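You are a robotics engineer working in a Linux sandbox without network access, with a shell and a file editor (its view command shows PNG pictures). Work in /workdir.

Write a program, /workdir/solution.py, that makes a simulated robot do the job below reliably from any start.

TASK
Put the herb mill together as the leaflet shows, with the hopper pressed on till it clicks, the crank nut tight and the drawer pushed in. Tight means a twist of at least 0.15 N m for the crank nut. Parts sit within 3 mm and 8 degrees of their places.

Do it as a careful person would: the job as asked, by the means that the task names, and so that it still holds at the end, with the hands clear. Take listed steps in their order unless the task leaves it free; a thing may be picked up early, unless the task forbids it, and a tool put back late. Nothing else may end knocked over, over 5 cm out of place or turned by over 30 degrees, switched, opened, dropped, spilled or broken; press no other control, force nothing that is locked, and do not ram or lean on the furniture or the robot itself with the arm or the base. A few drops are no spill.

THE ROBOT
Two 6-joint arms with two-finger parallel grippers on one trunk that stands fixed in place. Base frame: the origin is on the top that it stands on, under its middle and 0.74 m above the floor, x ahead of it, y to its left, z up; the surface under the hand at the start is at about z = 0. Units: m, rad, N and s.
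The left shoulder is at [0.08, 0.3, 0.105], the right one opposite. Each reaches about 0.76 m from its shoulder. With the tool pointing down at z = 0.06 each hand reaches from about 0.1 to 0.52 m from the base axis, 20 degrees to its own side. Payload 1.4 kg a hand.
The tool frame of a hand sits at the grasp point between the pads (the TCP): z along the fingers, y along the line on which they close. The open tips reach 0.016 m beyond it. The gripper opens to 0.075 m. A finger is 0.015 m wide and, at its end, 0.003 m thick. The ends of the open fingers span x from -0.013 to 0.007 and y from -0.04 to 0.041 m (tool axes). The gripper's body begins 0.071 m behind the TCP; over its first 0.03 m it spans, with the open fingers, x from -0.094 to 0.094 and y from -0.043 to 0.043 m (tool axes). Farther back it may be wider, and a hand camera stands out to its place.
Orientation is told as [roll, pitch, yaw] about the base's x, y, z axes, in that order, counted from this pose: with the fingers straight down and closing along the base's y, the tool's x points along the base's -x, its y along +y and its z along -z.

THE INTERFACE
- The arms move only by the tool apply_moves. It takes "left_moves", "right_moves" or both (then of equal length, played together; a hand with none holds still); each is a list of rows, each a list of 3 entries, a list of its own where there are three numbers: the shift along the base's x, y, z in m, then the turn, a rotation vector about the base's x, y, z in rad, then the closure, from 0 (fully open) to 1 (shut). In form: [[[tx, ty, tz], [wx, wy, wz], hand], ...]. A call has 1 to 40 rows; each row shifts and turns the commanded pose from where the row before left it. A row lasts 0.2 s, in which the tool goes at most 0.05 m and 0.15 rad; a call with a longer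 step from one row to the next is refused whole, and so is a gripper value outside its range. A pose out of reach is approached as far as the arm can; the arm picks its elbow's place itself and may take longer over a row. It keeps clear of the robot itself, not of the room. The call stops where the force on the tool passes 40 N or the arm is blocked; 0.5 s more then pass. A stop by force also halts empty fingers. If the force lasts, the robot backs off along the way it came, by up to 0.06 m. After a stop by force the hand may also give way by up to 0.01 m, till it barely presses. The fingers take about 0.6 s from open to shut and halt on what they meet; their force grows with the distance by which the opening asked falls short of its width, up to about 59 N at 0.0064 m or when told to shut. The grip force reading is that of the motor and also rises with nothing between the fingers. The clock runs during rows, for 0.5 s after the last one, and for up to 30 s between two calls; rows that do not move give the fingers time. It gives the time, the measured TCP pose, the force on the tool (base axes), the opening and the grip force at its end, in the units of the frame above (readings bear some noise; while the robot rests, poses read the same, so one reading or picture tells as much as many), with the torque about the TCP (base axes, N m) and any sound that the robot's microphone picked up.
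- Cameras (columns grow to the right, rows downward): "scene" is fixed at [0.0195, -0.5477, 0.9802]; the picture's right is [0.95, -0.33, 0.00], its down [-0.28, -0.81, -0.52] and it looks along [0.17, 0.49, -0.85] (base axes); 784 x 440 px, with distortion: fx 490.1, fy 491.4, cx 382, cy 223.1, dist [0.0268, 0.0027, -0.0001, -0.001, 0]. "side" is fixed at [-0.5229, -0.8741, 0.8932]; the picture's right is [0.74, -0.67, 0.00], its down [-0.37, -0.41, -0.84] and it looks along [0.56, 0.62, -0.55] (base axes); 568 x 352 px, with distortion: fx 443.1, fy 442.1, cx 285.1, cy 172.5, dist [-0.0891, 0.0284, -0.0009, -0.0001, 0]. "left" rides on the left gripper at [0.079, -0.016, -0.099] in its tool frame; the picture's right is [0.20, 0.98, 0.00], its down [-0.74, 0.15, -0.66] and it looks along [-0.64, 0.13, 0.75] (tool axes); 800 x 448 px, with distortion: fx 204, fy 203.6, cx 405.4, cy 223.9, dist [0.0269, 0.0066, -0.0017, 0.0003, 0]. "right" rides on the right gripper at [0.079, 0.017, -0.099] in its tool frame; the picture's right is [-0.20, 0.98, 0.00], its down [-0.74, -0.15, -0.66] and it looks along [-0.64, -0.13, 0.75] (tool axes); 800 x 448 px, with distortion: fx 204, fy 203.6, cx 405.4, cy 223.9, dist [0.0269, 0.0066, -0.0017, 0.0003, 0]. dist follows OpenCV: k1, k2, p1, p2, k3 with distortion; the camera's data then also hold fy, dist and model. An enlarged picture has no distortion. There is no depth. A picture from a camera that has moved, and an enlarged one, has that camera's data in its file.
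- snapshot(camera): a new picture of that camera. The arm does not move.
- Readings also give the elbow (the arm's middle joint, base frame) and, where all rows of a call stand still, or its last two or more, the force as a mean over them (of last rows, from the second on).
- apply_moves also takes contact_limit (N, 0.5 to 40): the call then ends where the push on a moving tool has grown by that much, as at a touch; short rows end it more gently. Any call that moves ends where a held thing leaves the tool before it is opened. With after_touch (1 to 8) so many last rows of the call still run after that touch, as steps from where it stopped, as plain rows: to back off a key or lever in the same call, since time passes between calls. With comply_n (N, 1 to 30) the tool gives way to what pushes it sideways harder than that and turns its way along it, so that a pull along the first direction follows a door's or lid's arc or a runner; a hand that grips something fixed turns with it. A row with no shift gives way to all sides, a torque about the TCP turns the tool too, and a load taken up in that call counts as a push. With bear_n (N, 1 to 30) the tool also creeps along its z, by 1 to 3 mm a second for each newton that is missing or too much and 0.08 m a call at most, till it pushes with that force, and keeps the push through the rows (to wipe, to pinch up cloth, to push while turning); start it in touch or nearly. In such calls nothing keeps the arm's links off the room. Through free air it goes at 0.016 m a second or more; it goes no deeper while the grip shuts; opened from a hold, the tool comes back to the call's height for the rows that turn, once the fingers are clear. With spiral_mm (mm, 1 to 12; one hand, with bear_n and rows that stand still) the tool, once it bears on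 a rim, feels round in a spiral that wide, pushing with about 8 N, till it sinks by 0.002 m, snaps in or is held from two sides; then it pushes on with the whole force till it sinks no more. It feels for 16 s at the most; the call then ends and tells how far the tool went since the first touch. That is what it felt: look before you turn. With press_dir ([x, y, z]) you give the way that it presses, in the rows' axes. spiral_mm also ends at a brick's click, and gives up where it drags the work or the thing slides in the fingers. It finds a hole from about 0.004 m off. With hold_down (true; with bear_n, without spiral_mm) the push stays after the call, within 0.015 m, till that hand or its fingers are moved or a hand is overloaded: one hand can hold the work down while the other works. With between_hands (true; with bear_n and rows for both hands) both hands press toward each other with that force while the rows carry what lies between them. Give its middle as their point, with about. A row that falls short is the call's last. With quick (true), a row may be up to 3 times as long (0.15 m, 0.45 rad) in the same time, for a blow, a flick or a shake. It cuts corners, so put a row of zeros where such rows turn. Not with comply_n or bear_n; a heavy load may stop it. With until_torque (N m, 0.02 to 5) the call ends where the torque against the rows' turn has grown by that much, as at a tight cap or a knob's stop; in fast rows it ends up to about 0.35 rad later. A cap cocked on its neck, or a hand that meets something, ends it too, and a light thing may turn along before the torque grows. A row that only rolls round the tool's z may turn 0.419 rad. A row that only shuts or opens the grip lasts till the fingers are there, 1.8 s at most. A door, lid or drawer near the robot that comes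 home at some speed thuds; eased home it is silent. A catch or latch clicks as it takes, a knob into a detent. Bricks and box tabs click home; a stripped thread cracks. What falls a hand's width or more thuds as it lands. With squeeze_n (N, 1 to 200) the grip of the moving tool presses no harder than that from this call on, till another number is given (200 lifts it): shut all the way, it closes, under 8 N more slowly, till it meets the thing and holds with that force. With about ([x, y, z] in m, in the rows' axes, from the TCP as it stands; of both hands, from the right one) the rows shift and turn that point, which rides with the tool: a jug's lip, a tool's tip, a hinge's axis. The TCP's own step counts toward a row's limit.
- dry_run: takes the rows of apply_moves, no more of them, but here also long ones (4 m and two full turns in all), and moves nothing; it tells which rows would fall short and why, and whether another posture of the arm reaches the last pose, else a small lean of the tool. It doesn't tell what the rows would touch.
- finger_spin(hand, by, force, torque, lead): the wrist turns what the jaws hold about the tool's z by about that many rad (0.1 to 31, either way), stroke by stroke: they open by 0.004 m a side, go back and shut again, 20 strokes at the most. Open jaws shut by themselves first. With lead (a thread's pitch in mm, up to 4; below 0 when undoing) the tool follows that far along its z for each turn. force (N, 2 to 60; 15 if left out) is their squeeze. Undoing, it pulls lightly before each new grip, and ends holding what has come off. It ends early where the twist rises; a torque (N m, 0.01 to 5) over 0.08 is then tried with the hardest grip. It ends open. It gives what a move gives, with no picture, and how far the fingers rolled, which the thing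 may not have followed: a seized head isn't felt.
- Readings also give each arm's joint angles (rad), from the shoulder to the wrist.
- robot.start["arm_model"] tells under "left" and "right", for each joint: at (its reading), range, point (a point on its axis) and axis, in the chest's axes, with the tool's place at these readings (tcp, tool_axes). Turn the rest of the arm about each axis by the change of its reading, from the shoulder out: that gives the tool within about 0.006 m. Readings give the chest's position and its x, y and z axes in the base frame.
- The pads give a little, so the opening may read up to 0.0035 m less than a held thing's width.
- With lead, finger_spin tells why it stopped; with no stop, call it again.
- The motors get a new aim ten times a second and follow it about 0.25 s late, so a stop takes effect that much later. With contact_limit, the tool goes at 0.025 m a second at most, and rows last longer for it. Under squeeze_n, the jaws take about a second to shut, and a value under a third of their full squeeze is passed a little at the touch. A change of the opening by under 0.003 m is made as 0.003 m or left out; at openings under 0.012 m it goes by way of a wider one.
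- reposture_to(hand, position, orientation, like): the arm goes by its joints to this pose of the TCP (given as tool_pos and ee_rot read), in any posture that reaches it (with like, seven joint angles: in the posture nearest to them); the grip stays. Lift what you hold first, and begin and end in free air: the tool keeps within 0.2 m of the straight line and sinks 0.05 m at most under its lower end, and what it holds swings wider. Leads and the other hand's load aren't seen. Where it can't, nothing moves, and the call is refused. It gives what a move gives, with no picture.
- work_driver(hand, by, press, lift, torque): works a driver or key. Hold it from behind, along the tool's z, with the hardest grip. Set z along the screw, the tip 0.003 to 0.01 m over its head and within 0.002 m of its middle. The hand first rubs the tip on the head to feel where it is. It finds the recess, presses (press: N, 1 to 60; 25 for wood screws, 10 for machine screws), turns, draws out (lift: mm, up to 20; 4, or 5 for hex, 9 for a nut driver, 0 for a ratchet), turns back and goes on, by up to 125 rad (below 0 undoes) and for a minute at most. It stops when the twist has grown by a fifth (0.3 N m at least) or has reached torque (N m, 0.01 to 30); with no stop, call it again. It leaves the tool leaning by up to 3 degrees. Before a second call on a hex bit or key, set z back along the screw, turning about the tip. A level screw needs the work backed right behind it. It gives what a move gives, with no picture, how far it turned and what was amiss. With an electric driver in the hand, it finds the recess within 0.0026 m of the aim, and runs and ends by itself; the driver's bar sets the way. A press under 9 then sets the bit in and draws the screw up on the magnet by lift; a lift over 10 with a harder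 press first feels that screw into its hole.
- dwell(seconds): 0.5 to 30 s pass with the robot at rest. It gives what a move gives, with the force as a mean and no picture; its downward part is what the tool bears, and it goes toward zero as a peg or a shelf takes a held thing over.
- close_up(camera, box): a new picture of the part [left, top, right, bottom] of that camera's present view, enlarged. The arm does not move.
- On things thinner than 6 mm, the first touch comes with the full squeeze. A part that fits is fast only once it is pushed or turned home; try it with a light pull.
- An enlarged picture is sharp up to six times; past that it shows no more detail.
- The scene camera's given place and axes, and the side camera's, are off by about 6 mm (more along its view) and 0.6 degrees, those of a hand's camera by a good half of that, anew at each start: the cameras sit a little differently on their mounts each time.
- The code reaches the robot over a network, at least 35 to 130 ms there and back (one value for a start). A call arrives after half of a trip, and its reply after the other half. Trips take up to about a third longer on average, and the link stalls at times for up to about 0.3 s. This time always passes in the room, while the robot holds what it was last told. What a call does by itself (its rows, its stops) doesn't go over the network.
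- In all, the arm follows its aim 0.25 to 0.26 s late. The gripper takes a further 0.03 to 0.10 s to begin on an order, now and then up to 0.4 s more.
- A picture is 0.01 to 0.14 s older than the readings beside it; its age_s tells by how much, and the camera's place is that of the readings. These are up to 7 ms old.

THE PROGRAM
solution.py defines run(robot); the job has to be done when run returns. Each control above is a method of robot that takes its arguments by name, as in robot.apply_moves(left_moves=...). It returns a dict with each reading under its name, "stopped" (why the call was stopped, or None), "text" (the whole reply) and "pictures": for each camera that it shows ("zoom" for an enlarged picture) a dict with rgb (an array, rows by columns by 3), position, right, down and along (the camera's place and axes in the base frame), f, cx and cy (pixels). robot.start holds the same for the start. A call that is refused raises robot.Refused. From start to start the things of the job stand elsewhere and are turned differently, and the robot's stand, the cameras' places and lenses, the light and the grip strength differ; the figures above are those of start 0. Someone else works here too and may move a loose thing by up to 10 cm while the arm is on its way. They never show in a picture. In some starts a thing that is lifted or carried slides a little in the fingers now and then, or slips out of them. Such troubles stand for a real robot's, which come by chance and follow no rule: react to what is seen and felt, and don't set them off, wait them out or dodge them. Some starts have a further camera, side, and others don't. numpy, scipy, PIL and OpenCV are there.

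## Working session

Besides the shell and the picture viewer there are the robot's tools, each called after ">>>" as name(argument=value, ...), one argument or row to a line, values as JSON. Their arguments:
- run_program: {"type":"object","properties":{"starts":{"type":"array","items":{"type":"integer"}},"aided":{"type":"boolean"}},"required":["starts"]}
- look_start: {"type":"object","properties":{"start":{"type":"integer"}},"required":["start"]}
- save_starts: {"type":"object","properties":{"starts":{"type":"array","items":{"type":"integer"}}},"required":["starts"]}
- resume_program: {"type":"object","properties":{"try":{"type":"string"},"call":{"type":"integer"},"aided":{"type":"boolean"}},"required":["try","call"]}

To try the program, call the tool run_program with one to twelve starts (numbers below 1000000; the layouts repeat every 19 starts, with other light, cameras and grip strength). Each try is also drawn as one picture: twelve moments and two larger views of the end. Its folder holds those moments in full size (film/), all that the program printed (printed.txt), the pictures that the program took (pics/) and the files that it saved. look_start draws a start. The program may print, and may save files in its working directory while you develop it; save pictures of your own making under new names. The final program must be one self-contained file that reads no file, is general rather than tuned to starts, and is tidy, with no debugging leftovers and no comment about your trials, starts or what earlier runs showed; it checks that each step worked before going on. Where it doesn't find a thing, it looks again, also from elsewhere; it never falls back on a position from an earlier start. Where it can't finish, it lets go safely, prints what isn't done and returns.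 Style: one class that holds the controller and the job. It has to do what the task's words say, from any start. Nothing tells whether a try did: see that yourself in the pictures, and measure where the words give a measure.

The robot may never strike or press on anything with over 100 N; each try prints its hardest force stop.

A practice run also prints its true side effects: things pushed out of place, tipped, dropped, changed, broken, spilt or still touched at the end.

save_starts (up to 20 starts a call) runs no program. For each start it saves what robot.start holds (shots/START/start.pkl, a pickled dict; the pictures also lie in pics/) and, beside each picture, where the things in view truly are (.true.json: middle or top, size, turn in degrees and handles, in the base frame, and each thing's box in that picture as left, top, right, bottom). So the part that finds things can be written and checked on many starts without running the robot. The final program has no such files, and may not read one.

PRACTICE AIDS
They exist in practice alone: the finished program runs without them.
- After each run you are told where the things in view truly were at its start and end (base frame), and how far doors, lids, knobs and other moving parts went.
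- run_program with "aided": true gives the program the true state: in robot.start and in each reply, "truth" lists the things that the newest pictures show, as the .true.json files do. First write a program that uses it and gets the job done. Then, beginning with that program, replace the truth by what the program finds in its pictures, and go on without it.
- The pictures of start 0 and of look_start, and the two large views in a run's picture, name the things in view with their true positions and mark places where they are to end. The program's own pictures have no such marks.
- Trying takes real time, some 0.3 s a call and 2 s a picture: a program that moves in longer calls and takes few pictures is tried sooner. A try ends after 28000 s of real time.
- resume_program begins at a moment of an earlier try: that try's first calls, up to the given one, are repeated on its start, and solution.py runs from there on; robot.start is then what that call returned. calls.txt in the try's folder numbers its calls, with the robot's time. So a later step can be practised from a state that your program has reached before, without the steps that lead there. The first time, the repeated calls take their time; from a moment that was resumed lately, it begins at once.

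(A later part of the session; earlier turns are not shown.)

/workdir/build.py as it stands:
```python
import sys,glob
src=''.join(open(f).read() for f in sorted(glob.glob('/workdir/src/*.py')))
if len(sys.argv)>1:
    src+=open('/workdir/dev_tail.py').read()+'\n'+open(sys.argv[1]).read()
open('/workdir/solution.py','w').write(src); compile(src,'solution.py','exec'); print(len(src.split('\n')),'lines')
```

View /workdir/runs/054_start149/film.png

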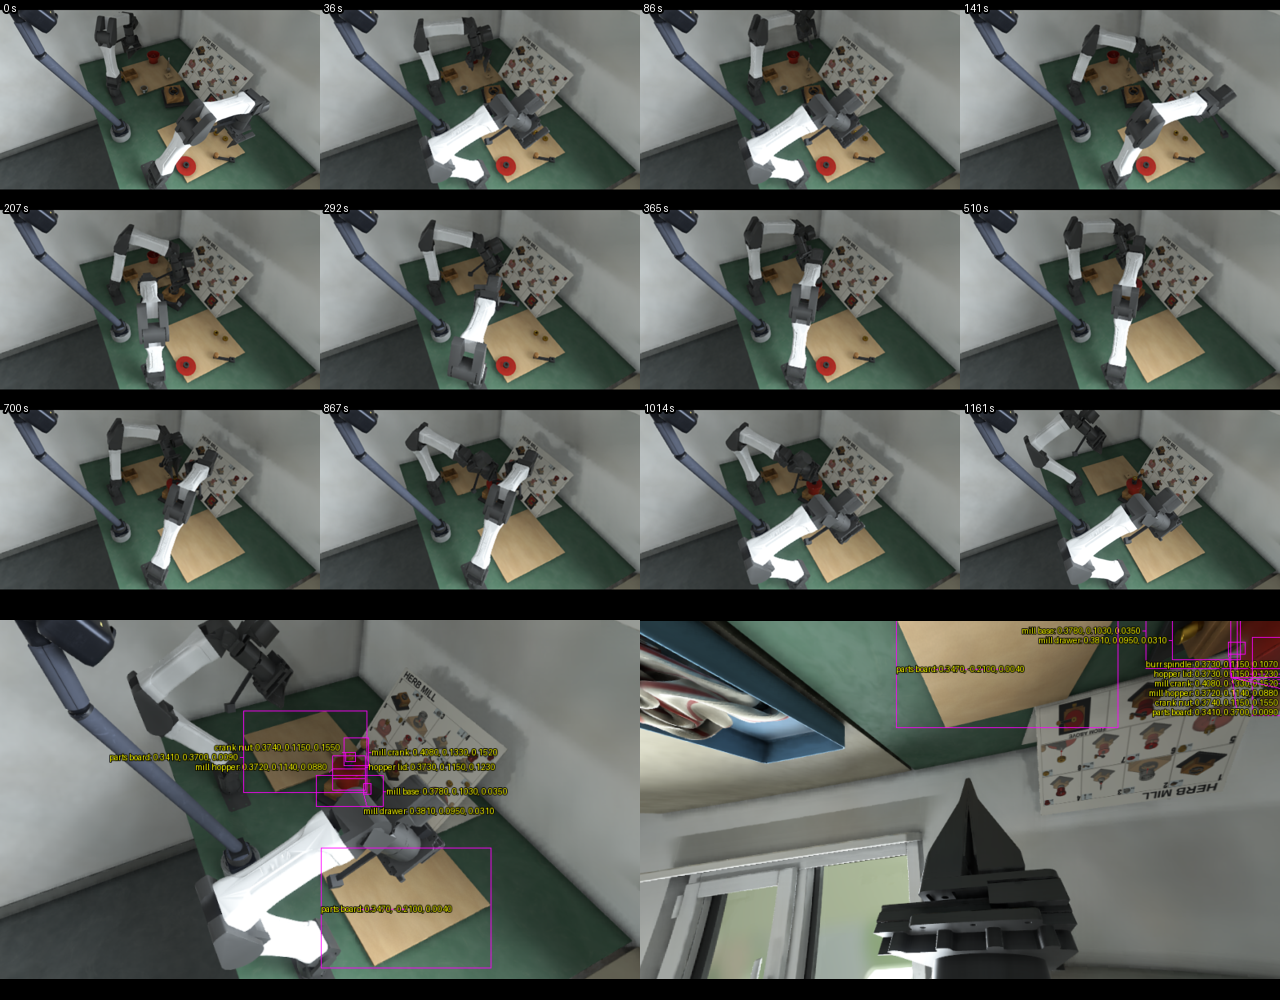

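```bash
cd /workdir; ls runs/054_start149 runs/054_start149/film | head -60
```

```text
runs/054_start149:
calls.txt
ck_fitbush_243.pkl
ck_fitcrank_375.pkl
ck_fitdrawer_695.pkl
ck_fithopper_182.pkl
ck_fitlid_322.pkl
ck_fitnut_439.pkl
ck_fitring_84.pkl
ck_fitspindle_129.pkl
ck_press_hopper_232.pkl
ck_press_hopper_695.pkl
ck_press_hopper_753.pkl
ck_push_drawer_733.pkl
ck_set_up_base_13.pkl
ck_set_upright_749.pkl
ck_tighten_nut_478.pkl
film
film.png
log.txt
moves.pkl
ov
pics
printed.txt
solution.py

runs/054_start149/film:
00_0s.png
01_36s.png
02_86s.png
03_141s.png
04_207s.png
05_292s.png
06_365s.png
07_510s.png
08_700s.png
09_867s.png
10_1014s.png
11_1161s.png
```

```bash
cd /workdir; cat src/a_geometry.py; sed -n 60,131p src/f_state.py
```

```text
"""Puts the herb mill together with two soft, imprecise arms.

Every thing is a small model whose edges are matched in the hand cameras' pictures. One Kalman filter
turns those matches into the things' poses and into a calibration of both arms. Each part is then picked,
lined up over its seat under the eyes of both cameras, let down and checked, in the leaflet's order.

Poses are 4 x 4 matrices, and a twist is a shift and a rotation vector about a pose's own origin.
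Most helpers take stacks of either. Units are metres and radians.
"""
import re
from contextlib import suppress
from functools import partial
from itertools import islice
from types import SimpleNamespace as Record

import cv2
import numpy as np
from numpy.linalg import norm
from scipy.linalg import block_diag
from scipy.spatial.distance import cdist
from scipy.spatial.transform import Rotation

PI = np.pi
X, Y, Z = 0, 1, 2
UP = np.array([0., 0., 1.])


# ---------------------------------------------------------------- poses

def shift(*where):
    """A translation, given as one vector or as x, y and z."""
    p = np.asarray(where[0], float) if len(where) == 1 else np.stack(np.broadcast_arrays(*where), -1)
    pose = np.tile(np.eye(4), p.shape[:-1] + (1, 1))
    pose[..., :3, 3] = p
    return pose


def turn(axis, angle):
    """A rotation about the X, Y or Z axis."""
    pose = np.tile(np.eye(4), np.shape(angle) + (1, 1))
    i, j = (axis + 1) % 3, (axis + 2) % 3
    pose[..., i, i] = pose[..., j, j] = np.cos(angle)
    pose[..., j, i] = np.sin(angle)
    pose[..., i, j] = -np.sin(angle)
    return pose


def inverse(pose):
    back = pose.copy()
    back[..., :3, :3] = pose[..., :3, :3].swapaxes(-1, -2)
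    back[..., :3, 3:] = -back[..., :3, :3] @ pose[..., :3, 3:]
    return back


def moved(pose, points):
    points = np.asarray(points, float)
    origin = pose[..., :3, 3] if points.ndim == 1 else pose[..., None, :3, 3]
    return points @ pose[..., :3, :3].swapaxes(-1, -2) + origin


def nudged(pose, twist):
    twist = np.asarray(twist, float)
    out = shift(pose[..., :3, 3] + twist[..., :3])
    spin = Rotation.from_rotvec(twist[..., 3:].reshape(-1, 3)).as_matrix()
    out[..., :3, :3] = spin.reshape(twist.shape[:-1] + (3, 3)) @ pose[..., :3, :3]
    return out


def swivelled(pose, point, angle):
    """The pose turned about the vertical through a point."""
    return shift(point) @ turn(Z, angle) @ shift(-point) @ pose


def twist_between(a, b):
    """The twist that nudges pose a into pose b."""
    spin = b[..., :3, :3] @ a[..., :3, :3].swapaxes(-1, -2)
    angles = Rotation.from_matrix(spin.reshape(-1, 3, 3)).as_rotvec().reshape(spin.shape[:-1])
    return np.concatenate([b[..., :3, 3] - a[..., :3, 3], angles], -1)


def lever(arm):
    """The matrix that carries a twist over to a point that lies further on by the vector arm."""
    matrix = np.eye(6)
    matrix[:3, 3:] = np.cross(arm, np.eye(3))
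    return matrix


def unit(v):
    return v / (norm(v, axis=-1, keepdims=True) + 1e-12)


def spread(*deviations):
    return np.diag(np.square(deviations))


def pose_from(position, axes):
    pose = shift(position)
    pose[:3, :3] = Rotation.from_matrix(axes).as_matrix()
    return pose


def heading(pose):
    return np.arctan2(pose[..., 1, 0], pose[..., 0, 0])


def wrapped(angle, period=2 * PI):
    return (angle + period / 2) % period - period / 2


def every(*choices):
    """All combinations of the choices, one flat array for each."""
    return [grid.ravel() for grid in np.meshgrid(*choices, indexing="ij")]


def best_of(ratings, poses):
    """The best rating along the first axis, and the pose that has it."""
    return ratings.max(0), poses[ratings.argmax(0), np.arange(ratings.shape[1])]


def thinned(count, most):
    return np.linspace(0, count - 1, min(count, most)).astype(int)


# ---------------------------------------------------------------- the arm

SIDES = ("left", "right")
OTHER = {"left": "right", "right": "left"}
FEET = {"left": shift(.06, .3, 0), "right": shift(.06, -.3, 0)}
SHOULDER = np.array([.02, 0, .1052])
UPPER_ARM, FOREARM, ELBOW_CRANK, WRIST = .264, .245, .06, .0739
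WRIST_TO_TCP = np.array([.044, 0, .1664])
JOINT_AXES = (Z, Y, Y, Y, X, Z)
JOINT_RANGE = np.array([[-2.5, -1.536, .5, -1.536, -1.536, -2.06], [2.5, 2.06, 3.054, 1.536, 1.536, 2.06]])
FINGERS_DOWN = turn(Y, PI)
FULL_GAP = .075
LAG, LOAD_LAG = np.array([.007, .019, .015, .015, .014, .013]), np.array([0, .07, .06, 0, 0, 0])
BACKLASH = np.array([-.003, -.001, -.001, -.002, -.004, -.0035])
DRIFT = .004
STIFFNESS = np.array([80, 80, 80, 10, 10, 10])


def arm_frames(joints):
    """The frames of the six joints and of the tool, from the arm's foot."""
    links = ([0, 0, 0], SHOULDER, [0, 0, UPPER_ARM], [-ELBOW_CRANK, 0, FOREARM], [0, 0, WRIST], [0, 0, 0])
    frames = [np.eye(4)]
    for i, link in enumerate(links):
        frames.append(frames[-1] @ shift(link) @ turn(JOINT_AXES[i], joints[..., i]))
    return frames[1:] + [frames[-1] @ shift(WRIST_TO_TCP)]


def arm_joints(tool):
    """The joints for a tool pose. Out of reach, the elbow comes out below its range."""
    wrist = moved(tool, -WRIST_TO_TCP)
    swing = np.arctan2(wrist[..., Y], wrist[..., X])
    axes = turn(Z, -swing) @ tool
    pitch = np.arctan2(axes[..., X, Z], axes[..., Z, Z]) % (2 * PI)
    out = np.hypot(wrist[..., X], wrist[..., Y]) - SHOULDER[X] - WRIST * np.sin(pitch)
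    up = wrist[..., Z] - SHOULDER[Z] - WRIST * np.cos(pitch)
    fore = np.hypot(FOREARM, ELBOW_CRANK)
    cosine = (out ** 2 + up ** 2 - UPPER_ARM ** 2 - fore ** 2) / (2 * UPPER_ARM * fore)
    bend = np.arccos(np.clip(cosine, -1, 1))
    shoulder = np.arctan2(out, up) - np.arctan2(fore * np.sin(bend), UPPER_ARM + fore * np.cos(bend))
    elbow = bend + np.arctan2(ELBOW_CRANK, FOREARM)
    return np.stack([swing, shoulder, elbow, pitch - shoulder - elbow, -np.arcsin(np.clip(axes[..., Y, Z], -1, 1)),
                     np.arctan2(axes[..., Y, X], axes[..., Y, Y])], -1)


def joint_room(joints):
    return np.minimum(joints - JOINT_RANGE[0], JOINT_RANGE[1] - joints).min(-1)


def joint_twists(frames):
    """The tool's twist for a turn of each joint, as columns."""
    axes = np.array([frame[:3, axis] for frame, axis in zip(frames, JOINT_AXES)])
    arms = np.array([frames[-1][:3, 3] - frame[:3, 3] for frame in frames[:6]])
    return np.vstack([np.cross(axes, arms).T, axes.T])


def effort(joints, force):
    """How far beyond its joints an arm has to aim to press with a force, without turning the hand."""
    return joint_twists(arm_frames(joints))[:3].T @ force / STIFFNESS


def overhang(joints):
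    """How far the hand hangs out beyond each joint, about its mean; the links sag in proportion."""
    pitch = np.cumsum(joints[..., 1:4], -1)
    links = np.sin(pitch) * [UPPER_ARM, FOREARM, .15] - [.08, .22, .04]
    out = np.zeros(joints.shape)
    out[..., 1:4] = np.cumsum(links[..., ::-1], -1)[..., ::-1]
    return out


def rows_between(a, b, pace):
    """Twists that take the tool from joints a to joints b, each within that share of a row's limits."""
    def steps(count):
        poses = arm_frames(np.linspace(a, b, count + 1))[-1]
        return twist_between(poses[:-1], poses[1:])

    rough = steps(6)
    longest = max(norm(rough[:, :3], axis=1).max() / .05, norm(rough[:, 3:], axis=1).max() / .15)
    return steps(int(6 * longest / pace) + 1)
    def slopes(self, name, point):
        """How the filter's state twists a thing about a point."""
        if name is None:
            return np.zeros((6, len(self.doubt)))
        thing = self.things[name]
        slopes = self.slopes(thing.parent, point)
        axes = np.kron(np.eye(2), self.pose(thing.parent)[:3, :3])
        slopes[:, thing.at] += lever(point - self.pose(name)[:3, 3]) @ axes @ thing.twists
        return slopes

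    def against(self, name, other):
        """The slopes and the covariance of a thing's pose against another thing."""
        point = self.pose(name)[:3, 3]
        slopes = self.slopes(name, point) - self.slopes(other, point)
        return slopes, slopes @ self.doubt @ slopes.T + 1e-12 * np.eye(6)

    def absorb(self, name, camera, fit):
        """Takes a match into the filter."""
        gain = self.doubt @ self.against(name, camera)[0].T
        change = gain @ np.linalg.solve(fit.covariance, twist_between(self.pose(name), fit.pose))
        self.doubt -= gain @ np.linalg.solve(np.eye(6) + fit.information @ fit.covariance, fit.information) @ gain.T
        self.doubt = (self.doubt + self.doubt.T) / 2
        for key, thing in self.things.items():
            if key in SIDES:
                thing.flaws = thing.flaws + change[thing.at].reshape(4, 6)
                self.refresh(thing)
            else:
                thing.pose = nudged(thing.pose, change[thing.at])

    @staticmethod
    def flaw_shares(joints, sense):
        """How much a joint's offset, drift, sag and backlash each add to its reading."""
        return np.array([np.ones(6), np.ones(6), overhang(joints), sense])

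    def refresh(self, hand):
        shares = self.flaw_shares(hand.reading, hand.sense)
        hand.joints = hand.reading + (shares * hand.flaws).sum(0)
        frames = arm_frames(hand.joints)
        hand.pose, hand.twists = frames[-1], np.tile(joint_twists(frames), 4) * shares.ravel()

    @staticmethod
    def joints_read(side, reply):
        tool = pose_from(reply[side + "_tool_pos"], Rotation.from_euler("xyz", reply[side + "_ee_rot"]).as_matrix())
        return arm_joints(inverse(FEET[side]) @ tool @ FINGERS_DOWN)

    def follow(self, side, reading):
        """Takes in an arm's joints. The farther it has moved, the more of their drift is new."""
        hand = self.things[side]
        kept = np.exp(-norm(reading - hand.reading) / .6)
        drift = slice(hand.at.start + 6, hand.at.start + 12)
        self.doubt[drift] *= kept
        self.doubt[:, drift] *= kept
        self.doubt[drift, drift] += (1 - kept ** 2) * DRIFT ** 2 * np.eye(6)
        hand.flaws[1] *= kept
        hand.reading = reading
        self.refresh(hand)

    def read(self, reply):
        """Takes in the arms' readings, and the sounds of the hopper's clip as it takes or lets go."""
        for sound in re.findall(r"\b(snap|pop)\b", reply.get("text", "")):
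            self.clicked = sound == "snap"
        for side in SIDES:
            hand = self.things[side]
            hand.gap = max(0, reply[side + "_finger_gap"])
            hand.shape = joined(*finger_shapes(hand.gap))
            self.follow(side, self.joints_read(side, reply))

    def held_by(self, side):
        return next((name for name in PARTS if name in self.things and self.things[name].parent == side), None)

    def known_things(self):
        return [name for name, thing in self.things.items() if thing.shape and name not in SIDES]
```

```bash
cd /workdir; cat src/g_motion.py
```

```text
    # ------------------------------------------------------------ moving

    def joints_for(self, side, tools):
        return arm_joints(inverse(self.pose(side + " foot")) @ tools)

    def tools_at(self, side, joints):
        return self.pose(side + " foot") @ arm_frames(joints)[-1]

    def send(self, side, twists, **options):
        """Plays rows on one arm, up to a stop."""
        hand = self.things[side]
        rows = [[twist[:3].tolist(), twist[3:].tolist(), float(hand.closure)] for twist in twists]
        for first in range(0, len(rows), 40):
            for twist in twists[first:first + 40]:
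                hand.aim = arm_joints(nudged(arm_frames(hand.aim)[-1], twist))
            reply = self.robot.apply_moves(**{side + "_moves": rows[first:first + 40]}, **options)
            self.read(reply)
            hand.adrift |= "out of reach" in reply["text"]
            if reply["stopped"]:
                hand.adrift = self.things[OTHER[side]].adrift = True
                break
        return reply

    def reset_aim(self, side):
        """After a stop the motors' aim is unknown. An absolute order sets it to where the arm stands."""
        hand = self.things[side]
        hand.aim = np.clip(hand.reading + hand.droop, *JOINT_RANGE)
        pose = FEET[side] @ arm_frames(hand.aim)[-1] @ inverse(FINGERS_DOWN)
        with suppress(self.robot.Refused):
            angles = Rotation.from_matrix(pose[:3, :3]).as_euler("xyz")
            self.read(self.robot.reposture_to(hand=side, position=pose[:3, 3].tolist(), orientation=angles.tolist()))
            hand.adrift = False

    @staticmethod
    def lead(hand, joints):
        """How far the motors' aim has to lie past the joints, against friction and weight."""
        return hand.droop + hand.sense * (hand.lag + LOAD_LAG * overhang(joints))

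    def drive(self, side, path, pace=.75, free=True, **options):
        """Takes an arm along a path of true joint values. Where it moves freely, it learns its lead."""
        hand = self.things[side]
        if hand.adrift:
            self.reset_aim(side)
        aim, here, twists = hand.aim, hand.joints, []
        for joints in path:
            moving = np.abs(joints - here) > .0015
            hand.sense = np.where(moving, np.sign(joints - here), hand.sense)
            wanted = joints - (self.flaw_shares(joints, hand.sense) * hand.flaws).sum(0)
            following = np.where(moving, wanted + self.lead(hand, joints), aim)
            twists += list(rows_between(aim, following, pace))
            aim, here = following, np.where(moving, joints, here)
        driven = aim != hand.aim
        twists[-1:] = np.outer([.6, .3, .1, 0] if len(twists) > 3 else [1, 0], twists[-1])
        reply = self.send(side, twists, **options)
        if reply["stopped"] and free:
            raise Setback(f"the {side} arm was {reply['stopped']}")
        short = (hand.aim - hand.reading - self.lead(hand, hand.reading)) * driven
        if free and np.abs(short).max() > (.25 if hand.adrift else .07):
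            hand.adrift = True
            raise Setback(f"the {side} arm doesn't get there")
        if free and not hand.adrift:
            hand.droop, hand.lag = hand.droop + .4 * short, hand.lag + .15 * short * hand.sense
        elif not hand.adrift:
            hand.droop = hand.droop + .3 * np.clip(short, -.01, .01)
        return reply

    def aim_at(self, side, *aims):
        """Takes the motors' aim through the given joints."""
        aims = [self.things[side].aim, *aims]
        rows = [rows_between(a, b, .35) for a, b in zip(aims, aims[1:])]
        return self.send(side, np.vstack([*rows, np.zeros((2, 6))]))

    def line(self, side, goal, step=.01, **options):
        """Takes a hand straight to a pose."""
        start = self.pose(side)
        twist = twist_between(start, goal)
        count = int(max(norm(twist[:3]), .1 * norm(twist[3:])) / step) + 1
        path = self.joints_for(side, nudged(start, np.outer(np.arange(1, count + 1) / count, twist)))
        if joint_room(path).min() < 0:
            raise Setback(f"the {side} hand can't reach that far")
        return self.drive(side, path, **options)

    def settle(self, side, goal, within=.001):
        """Takes a hand straight to a pose near by, and mends what it falls short of it."""
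        for _ in range(4):
            miss = twist_between(self.pose(side), goal)
            if norm(miss[:3]) + .03 * norm(miss[3:]) < within:
                break
            self.line(side, goal, pace=.4)

    def rise(self, side, height):
        """Lifts a hand straight up, leaning it outward where the arm needs that."""
        tool, path = self.pose(side), []
        while tool[Z, 3] < height:
            out = unit((tool[:3, 3] - FEET[side][:3, 3]) * [1, 1, 0])
            choices = nudged(shift(.01 * UP) @ tool, np.outer(np.arange(0, .3, .02), np.r_[0, 0, 0, np.cross(out, UP)]))
            joints = self.joints_for(side, choices)
            best = np.minimum(joint_room(joints), .08).argmax()
            if joint_room(joints[best]) < -.05:
                break
            tool = choices[best]
            path.append(joints[best])
        if path:
            self.drive(side, path[1::2] + path[-1:])

    def fingers(self, side, gap, squeeze=FULL_SQUEEZE):
        """Sets the gripper and returns its opening."""
        self.things[side].closure = np.clip(1 - gap / FULL_GAP, 0, 1)
        self.send(side, np.zeros((2, 6)), squeeze_n=squeeze)
        return self.things[side].gap

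    def balls(self, side, joints, gap=None, load=None):
        """The centres and radii of balls that fill an arm and its load, and the room that each should have."""
        frames = [self.pose(side + " foot") @ frame for frame in arm_frames(joints)]
        local = hand_balls(self.things[side].gap if gap is None else gap)
        wishes = np.clip(.003 + .2 * (FINGER_TIP - local[:, Z]), 0, .02)
        if load is not None:
            local = np.vstack([local, np.c_[load, np.zeros(len(load))]])
            wishes = np.r_[wishes, np.full(len(load), .008)]
        centres = [moved(frames[-1], local[:, :3])]
        centres += [moved(frames[joint], [centre]) for joint, *centre, _ in LINK_BALLS]
        return (np.concatenate(centres, -2), np.r_[local[:, 3], [ball[-1] for ball in LINK_BALLS]],
                np.r_[wishes, np.full(len(LINK_BALLS), .025)])

    def load(self, side):
        """Points that span what a hand holds, in its frame."""
        name = self.held_by(side)
        return moved(self.things[name].pose, PARTS[name].hull) if name else None

    def obstacles(self, *ignored):
        return [(self.pose(name), self.things[name].shape) for name in self.known_things()
                if name not in ignored and self.things[name].parent not in SIDES] + [(np.eye(4), STAND)]

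    def apart(self, side, joints, others):
        """For each of an arm's joints, its distance from the other arm at any of that one's."""
        centres, radii, _ = self.balls(side, joints, load=self.load(side))
        theirs, sizes, _ = self.balls(OTHER[side], np.array(others), load=self.load(OTHER[side]))
        mine, few = (np.flatnonzero((size > .015) | (np.arange(len(size)) % 5 == 0)) for size in (radii, sizes))
        between = cdist(centres[:, mine].reshape(-1, 3), theirs[:, few].reshape(-1, 3))
        between -= np.tile(sizes[few], len(theirs))
        return (between.min(1).reshape(len(joints), -1) - radii[mine]).min(1)

    def clearance(self, side, joints, obstacles, gap=None, load=None, margin=0., other=None):
        """The room round an arm at each of the joints, as a share of what it should have, up to 1.

        Other lists joints of the other arm to keep off. Till the parts are all found, any place may hold one.
        """
        centres, radii, wishes = self.balls(side, joints, gap, load)
        points, known = centres.reshape(-1, 3), self.known_things()
        if all(name in known for name in PARTS):
            room = points[:, Z] - ground_height(moved(inverse(self.pose("bench")), points))
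        else:
            tallest = MILL_HEIGHT if "spindle" in self.fitted and "base" not in known else TALLEST_PART
            room = points[:, Z] - tallest * (norm(points[:, :2] - FEET[side][:2, 3], axis=1) > .12)
        for pose, shape in obstacles:
            local = moved(inverse(pose), points)
            near = np.einsum("ij,ij->i", local, local) < (np.abs(shape.faces).max() * 1.2 + .09) ** 2
            room[near] = np.minimum(room[near], distance_to(shape, local[near]))
        shares = ((room.reshape(centres.shape[:-1]) - radii) / np.maximum(wishes, margin)).min(-1)
        if other is not None:
            shares = np.minimum(shares, 1 + (self.apart(side, joints, other) - self.arms_apart) / .03)
        return np.minimum(1, shares)

    def room_round(self, side, joints):
        """The clearance of an arm on its way, with its load, at each of the joints."""
        return self.clearance(side, joints, self.obstacles(), load=self.load(side), margin=.025,
                              other=[self.things[OTHER[side]].joints])

    def route(self, side, goal):
        """A clear path to the joints: straight if that will do, else where two trees of raised postures meet."""
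        start, room = self.things[side].joints, partial(self.room_round, side)

        def clear(a, b):
            steps = np.linspace(a, b, int(norm(b - a) / .05) + 5)
            needed = np.minimum.reduce([np.minimum(.8, end - .1 + 2 * norm(steps - joints, axis=1))
                                        for end, joints in zip(ends, (start, goal))])
            return all((room(steps[first::4]) > needed[first::4]).all() for first in (2, 0, 1, 3))

        def shortened(path):
            for _ in range(25):
                ahead = np.r_[0, np.cumsum(norm(np.diff(path, axis=0), axis=1))]
                near, far = np.sort(np.clip(self.rng.uniform(-.2, 1.2, 2), 0, 1)) * ahead[-1]
                a, b = (np.array([np.interp(at, ahead, joint) for joint in path.T]) for at in (near, far))
                if norm(b - a) < far - near - .05 and clear(a, b):
                    path = np.vstack([path[ahead < near], a, b, path[ahead > far]])
            return list(path[1:])

        ends, trees = room(np.array([start, goal])), ([[start]], [[goal]])
        if ends[1] < 0 or joint_room(goal) < 0:
            return None
        if clear(start, goal):
            return [goal]
        for k in range(150):
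            mine, theirs = trees[k % 2], trees[1 - k % 2]
            branch = mine[int(self.rng.random() ** .5 * len(mine))]
            twists = self.rng.normal(size=(16, 6)) * [1, 1, .7, 5, 5, 5] + [0, 0, .7, 0, 0, 0]
            steps = arm_joints(nudged(arm_frames(branch[-1])[-1], twists * self.rng.uniform(.01, .06)))
            steps = steps[(joint_room(steps) > .06) & (room(steps) > min(.8, room(branch[-1][None])[0]))]
            if len(steps) and clear(branch[-1], step := steps[0]):
                mine.append(branch + [step])
                facing = min(theirs, key=lambda other: norm(other[-1] - step) + 3 * self.rng.random())
                if clear(step, facing[-1]):
                    return shortened(np.array(mine[-1] + facing[::-1])[::-1 if k % 2 else 1])
        return None

    def lowered(self, side, path):
        """A path let down toward the bench as far as is clear, so that a load hasn't far to fall."""
        corners = np.vstack([self.things[side].joints, path])
        steps = np.vstack([np.linspace(a, b, int(norm(b - a) / .07) + 2)[1:] for a, b in zip(corners, corners[1:])])
        tools, sags, clear = self.tools_at(side, steps), np.zeros(len(steps)), np.arange(len(steps) - 1)
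        while len(clear):
            joints = self.joints_for(side, shift(np.outer(sags[clear] + .005, -UP)) @ tools[clear])
            clear = clear[(self.room_round(side, joints) >= 1) & (joint_room(joints) > .1)]
            sags[clear] += .005
        ahead = np.cumsum(norm(np.diff(steps, axis=0, prepend=corners[:1]), axis=1))
        sags = np.minimum(SAG_RATE * ahead, (sags + SAG_RATE * np.abs(ahead[:, None] - ahead)).min(1))
        return self.joints_for(side, shift(np.outer(sags, -UP)) @ tools)

    def travel(self, side, goal):
        self.make_room(side, np.linspace(self.things[side].joints, goal, 8))
        path = self.route(side, goal)
        if path is None:
            self.rise(side, self.pose(side)[Z, 3] + .04)
            path = self.route(side, goal)
        if path is None:
            raise Setback(f"the {side} arm finds no clear way")
        if self.held_by(side):
            self.drive(side, self.lowered(side, path), pace=.45)
        else:
            self.drive(side, path)

    def rest(self, side, other=None):
        """Draws an arm back over its own side of the bench, and off the given joints of the other arm."""
        choices = RESTS * [np.sign(FEET[side][Y, 3]), 1, 1, 1, 1, 1]
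        room = self.clearance(side, choices, self.obstacles(), load=self.load(side), margin=.02, other=other)
        for goal in choices[room > max(.1, .9 * room.max())]:
            if norm(self.things[side].joints - goal) < .1:
                return
            if (path := self.route(side, goal)) is not None:
                self.drive(side, path)
                return

    def make_room(self, side, postures):
        """Has the other arm keep off these joints of an arm."""
        if self.apart(side, postures, [self.things[OTHER[side]].joints]).min() < self.arms_apart:
            self.rest(OTHER[side], postures)
```

```bash
cd /workdir; python3 build.py; grep -n -iE "open\(|pickle|truth|start [0-9]|trial|debug|LOG\(" solution.py | head; tail -5 solution.py; md5sum solution.py; cp solution.py final_055.py
```

```text
2291 lines
205:# Paints, each a range of redness, log(r / g), and of blueness, log(r b / g / g).
547:    red, green, blue = np.moveaxis(2 * np.log(colours), -1, 0)
1500:            misfit = np.log(norm(rays, axis=1) / distance) ** 2 + 3 * (np.arcsin(unit(rays)[:, Z]) - elevation) ** 2
1595:        trials = []
1599:                trials.append((self.try_match(view, name), name, shift(place) @ pose, doubt))
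1601:        fit, name, pose, doubt = max(trials, key=lambda trial: support(trial[0]))
2059:        def trial(pose):
2065:            trial(max(poses, key=trial))
        print("Not done: " + ", ".join(title for title, _ in steps) + "." if steps else "The mill is put together.")


def run(robot):
    MillBuilder(robot).build()
41af4bc59bfd6ee0b4a24254de47d868  solution.py
```

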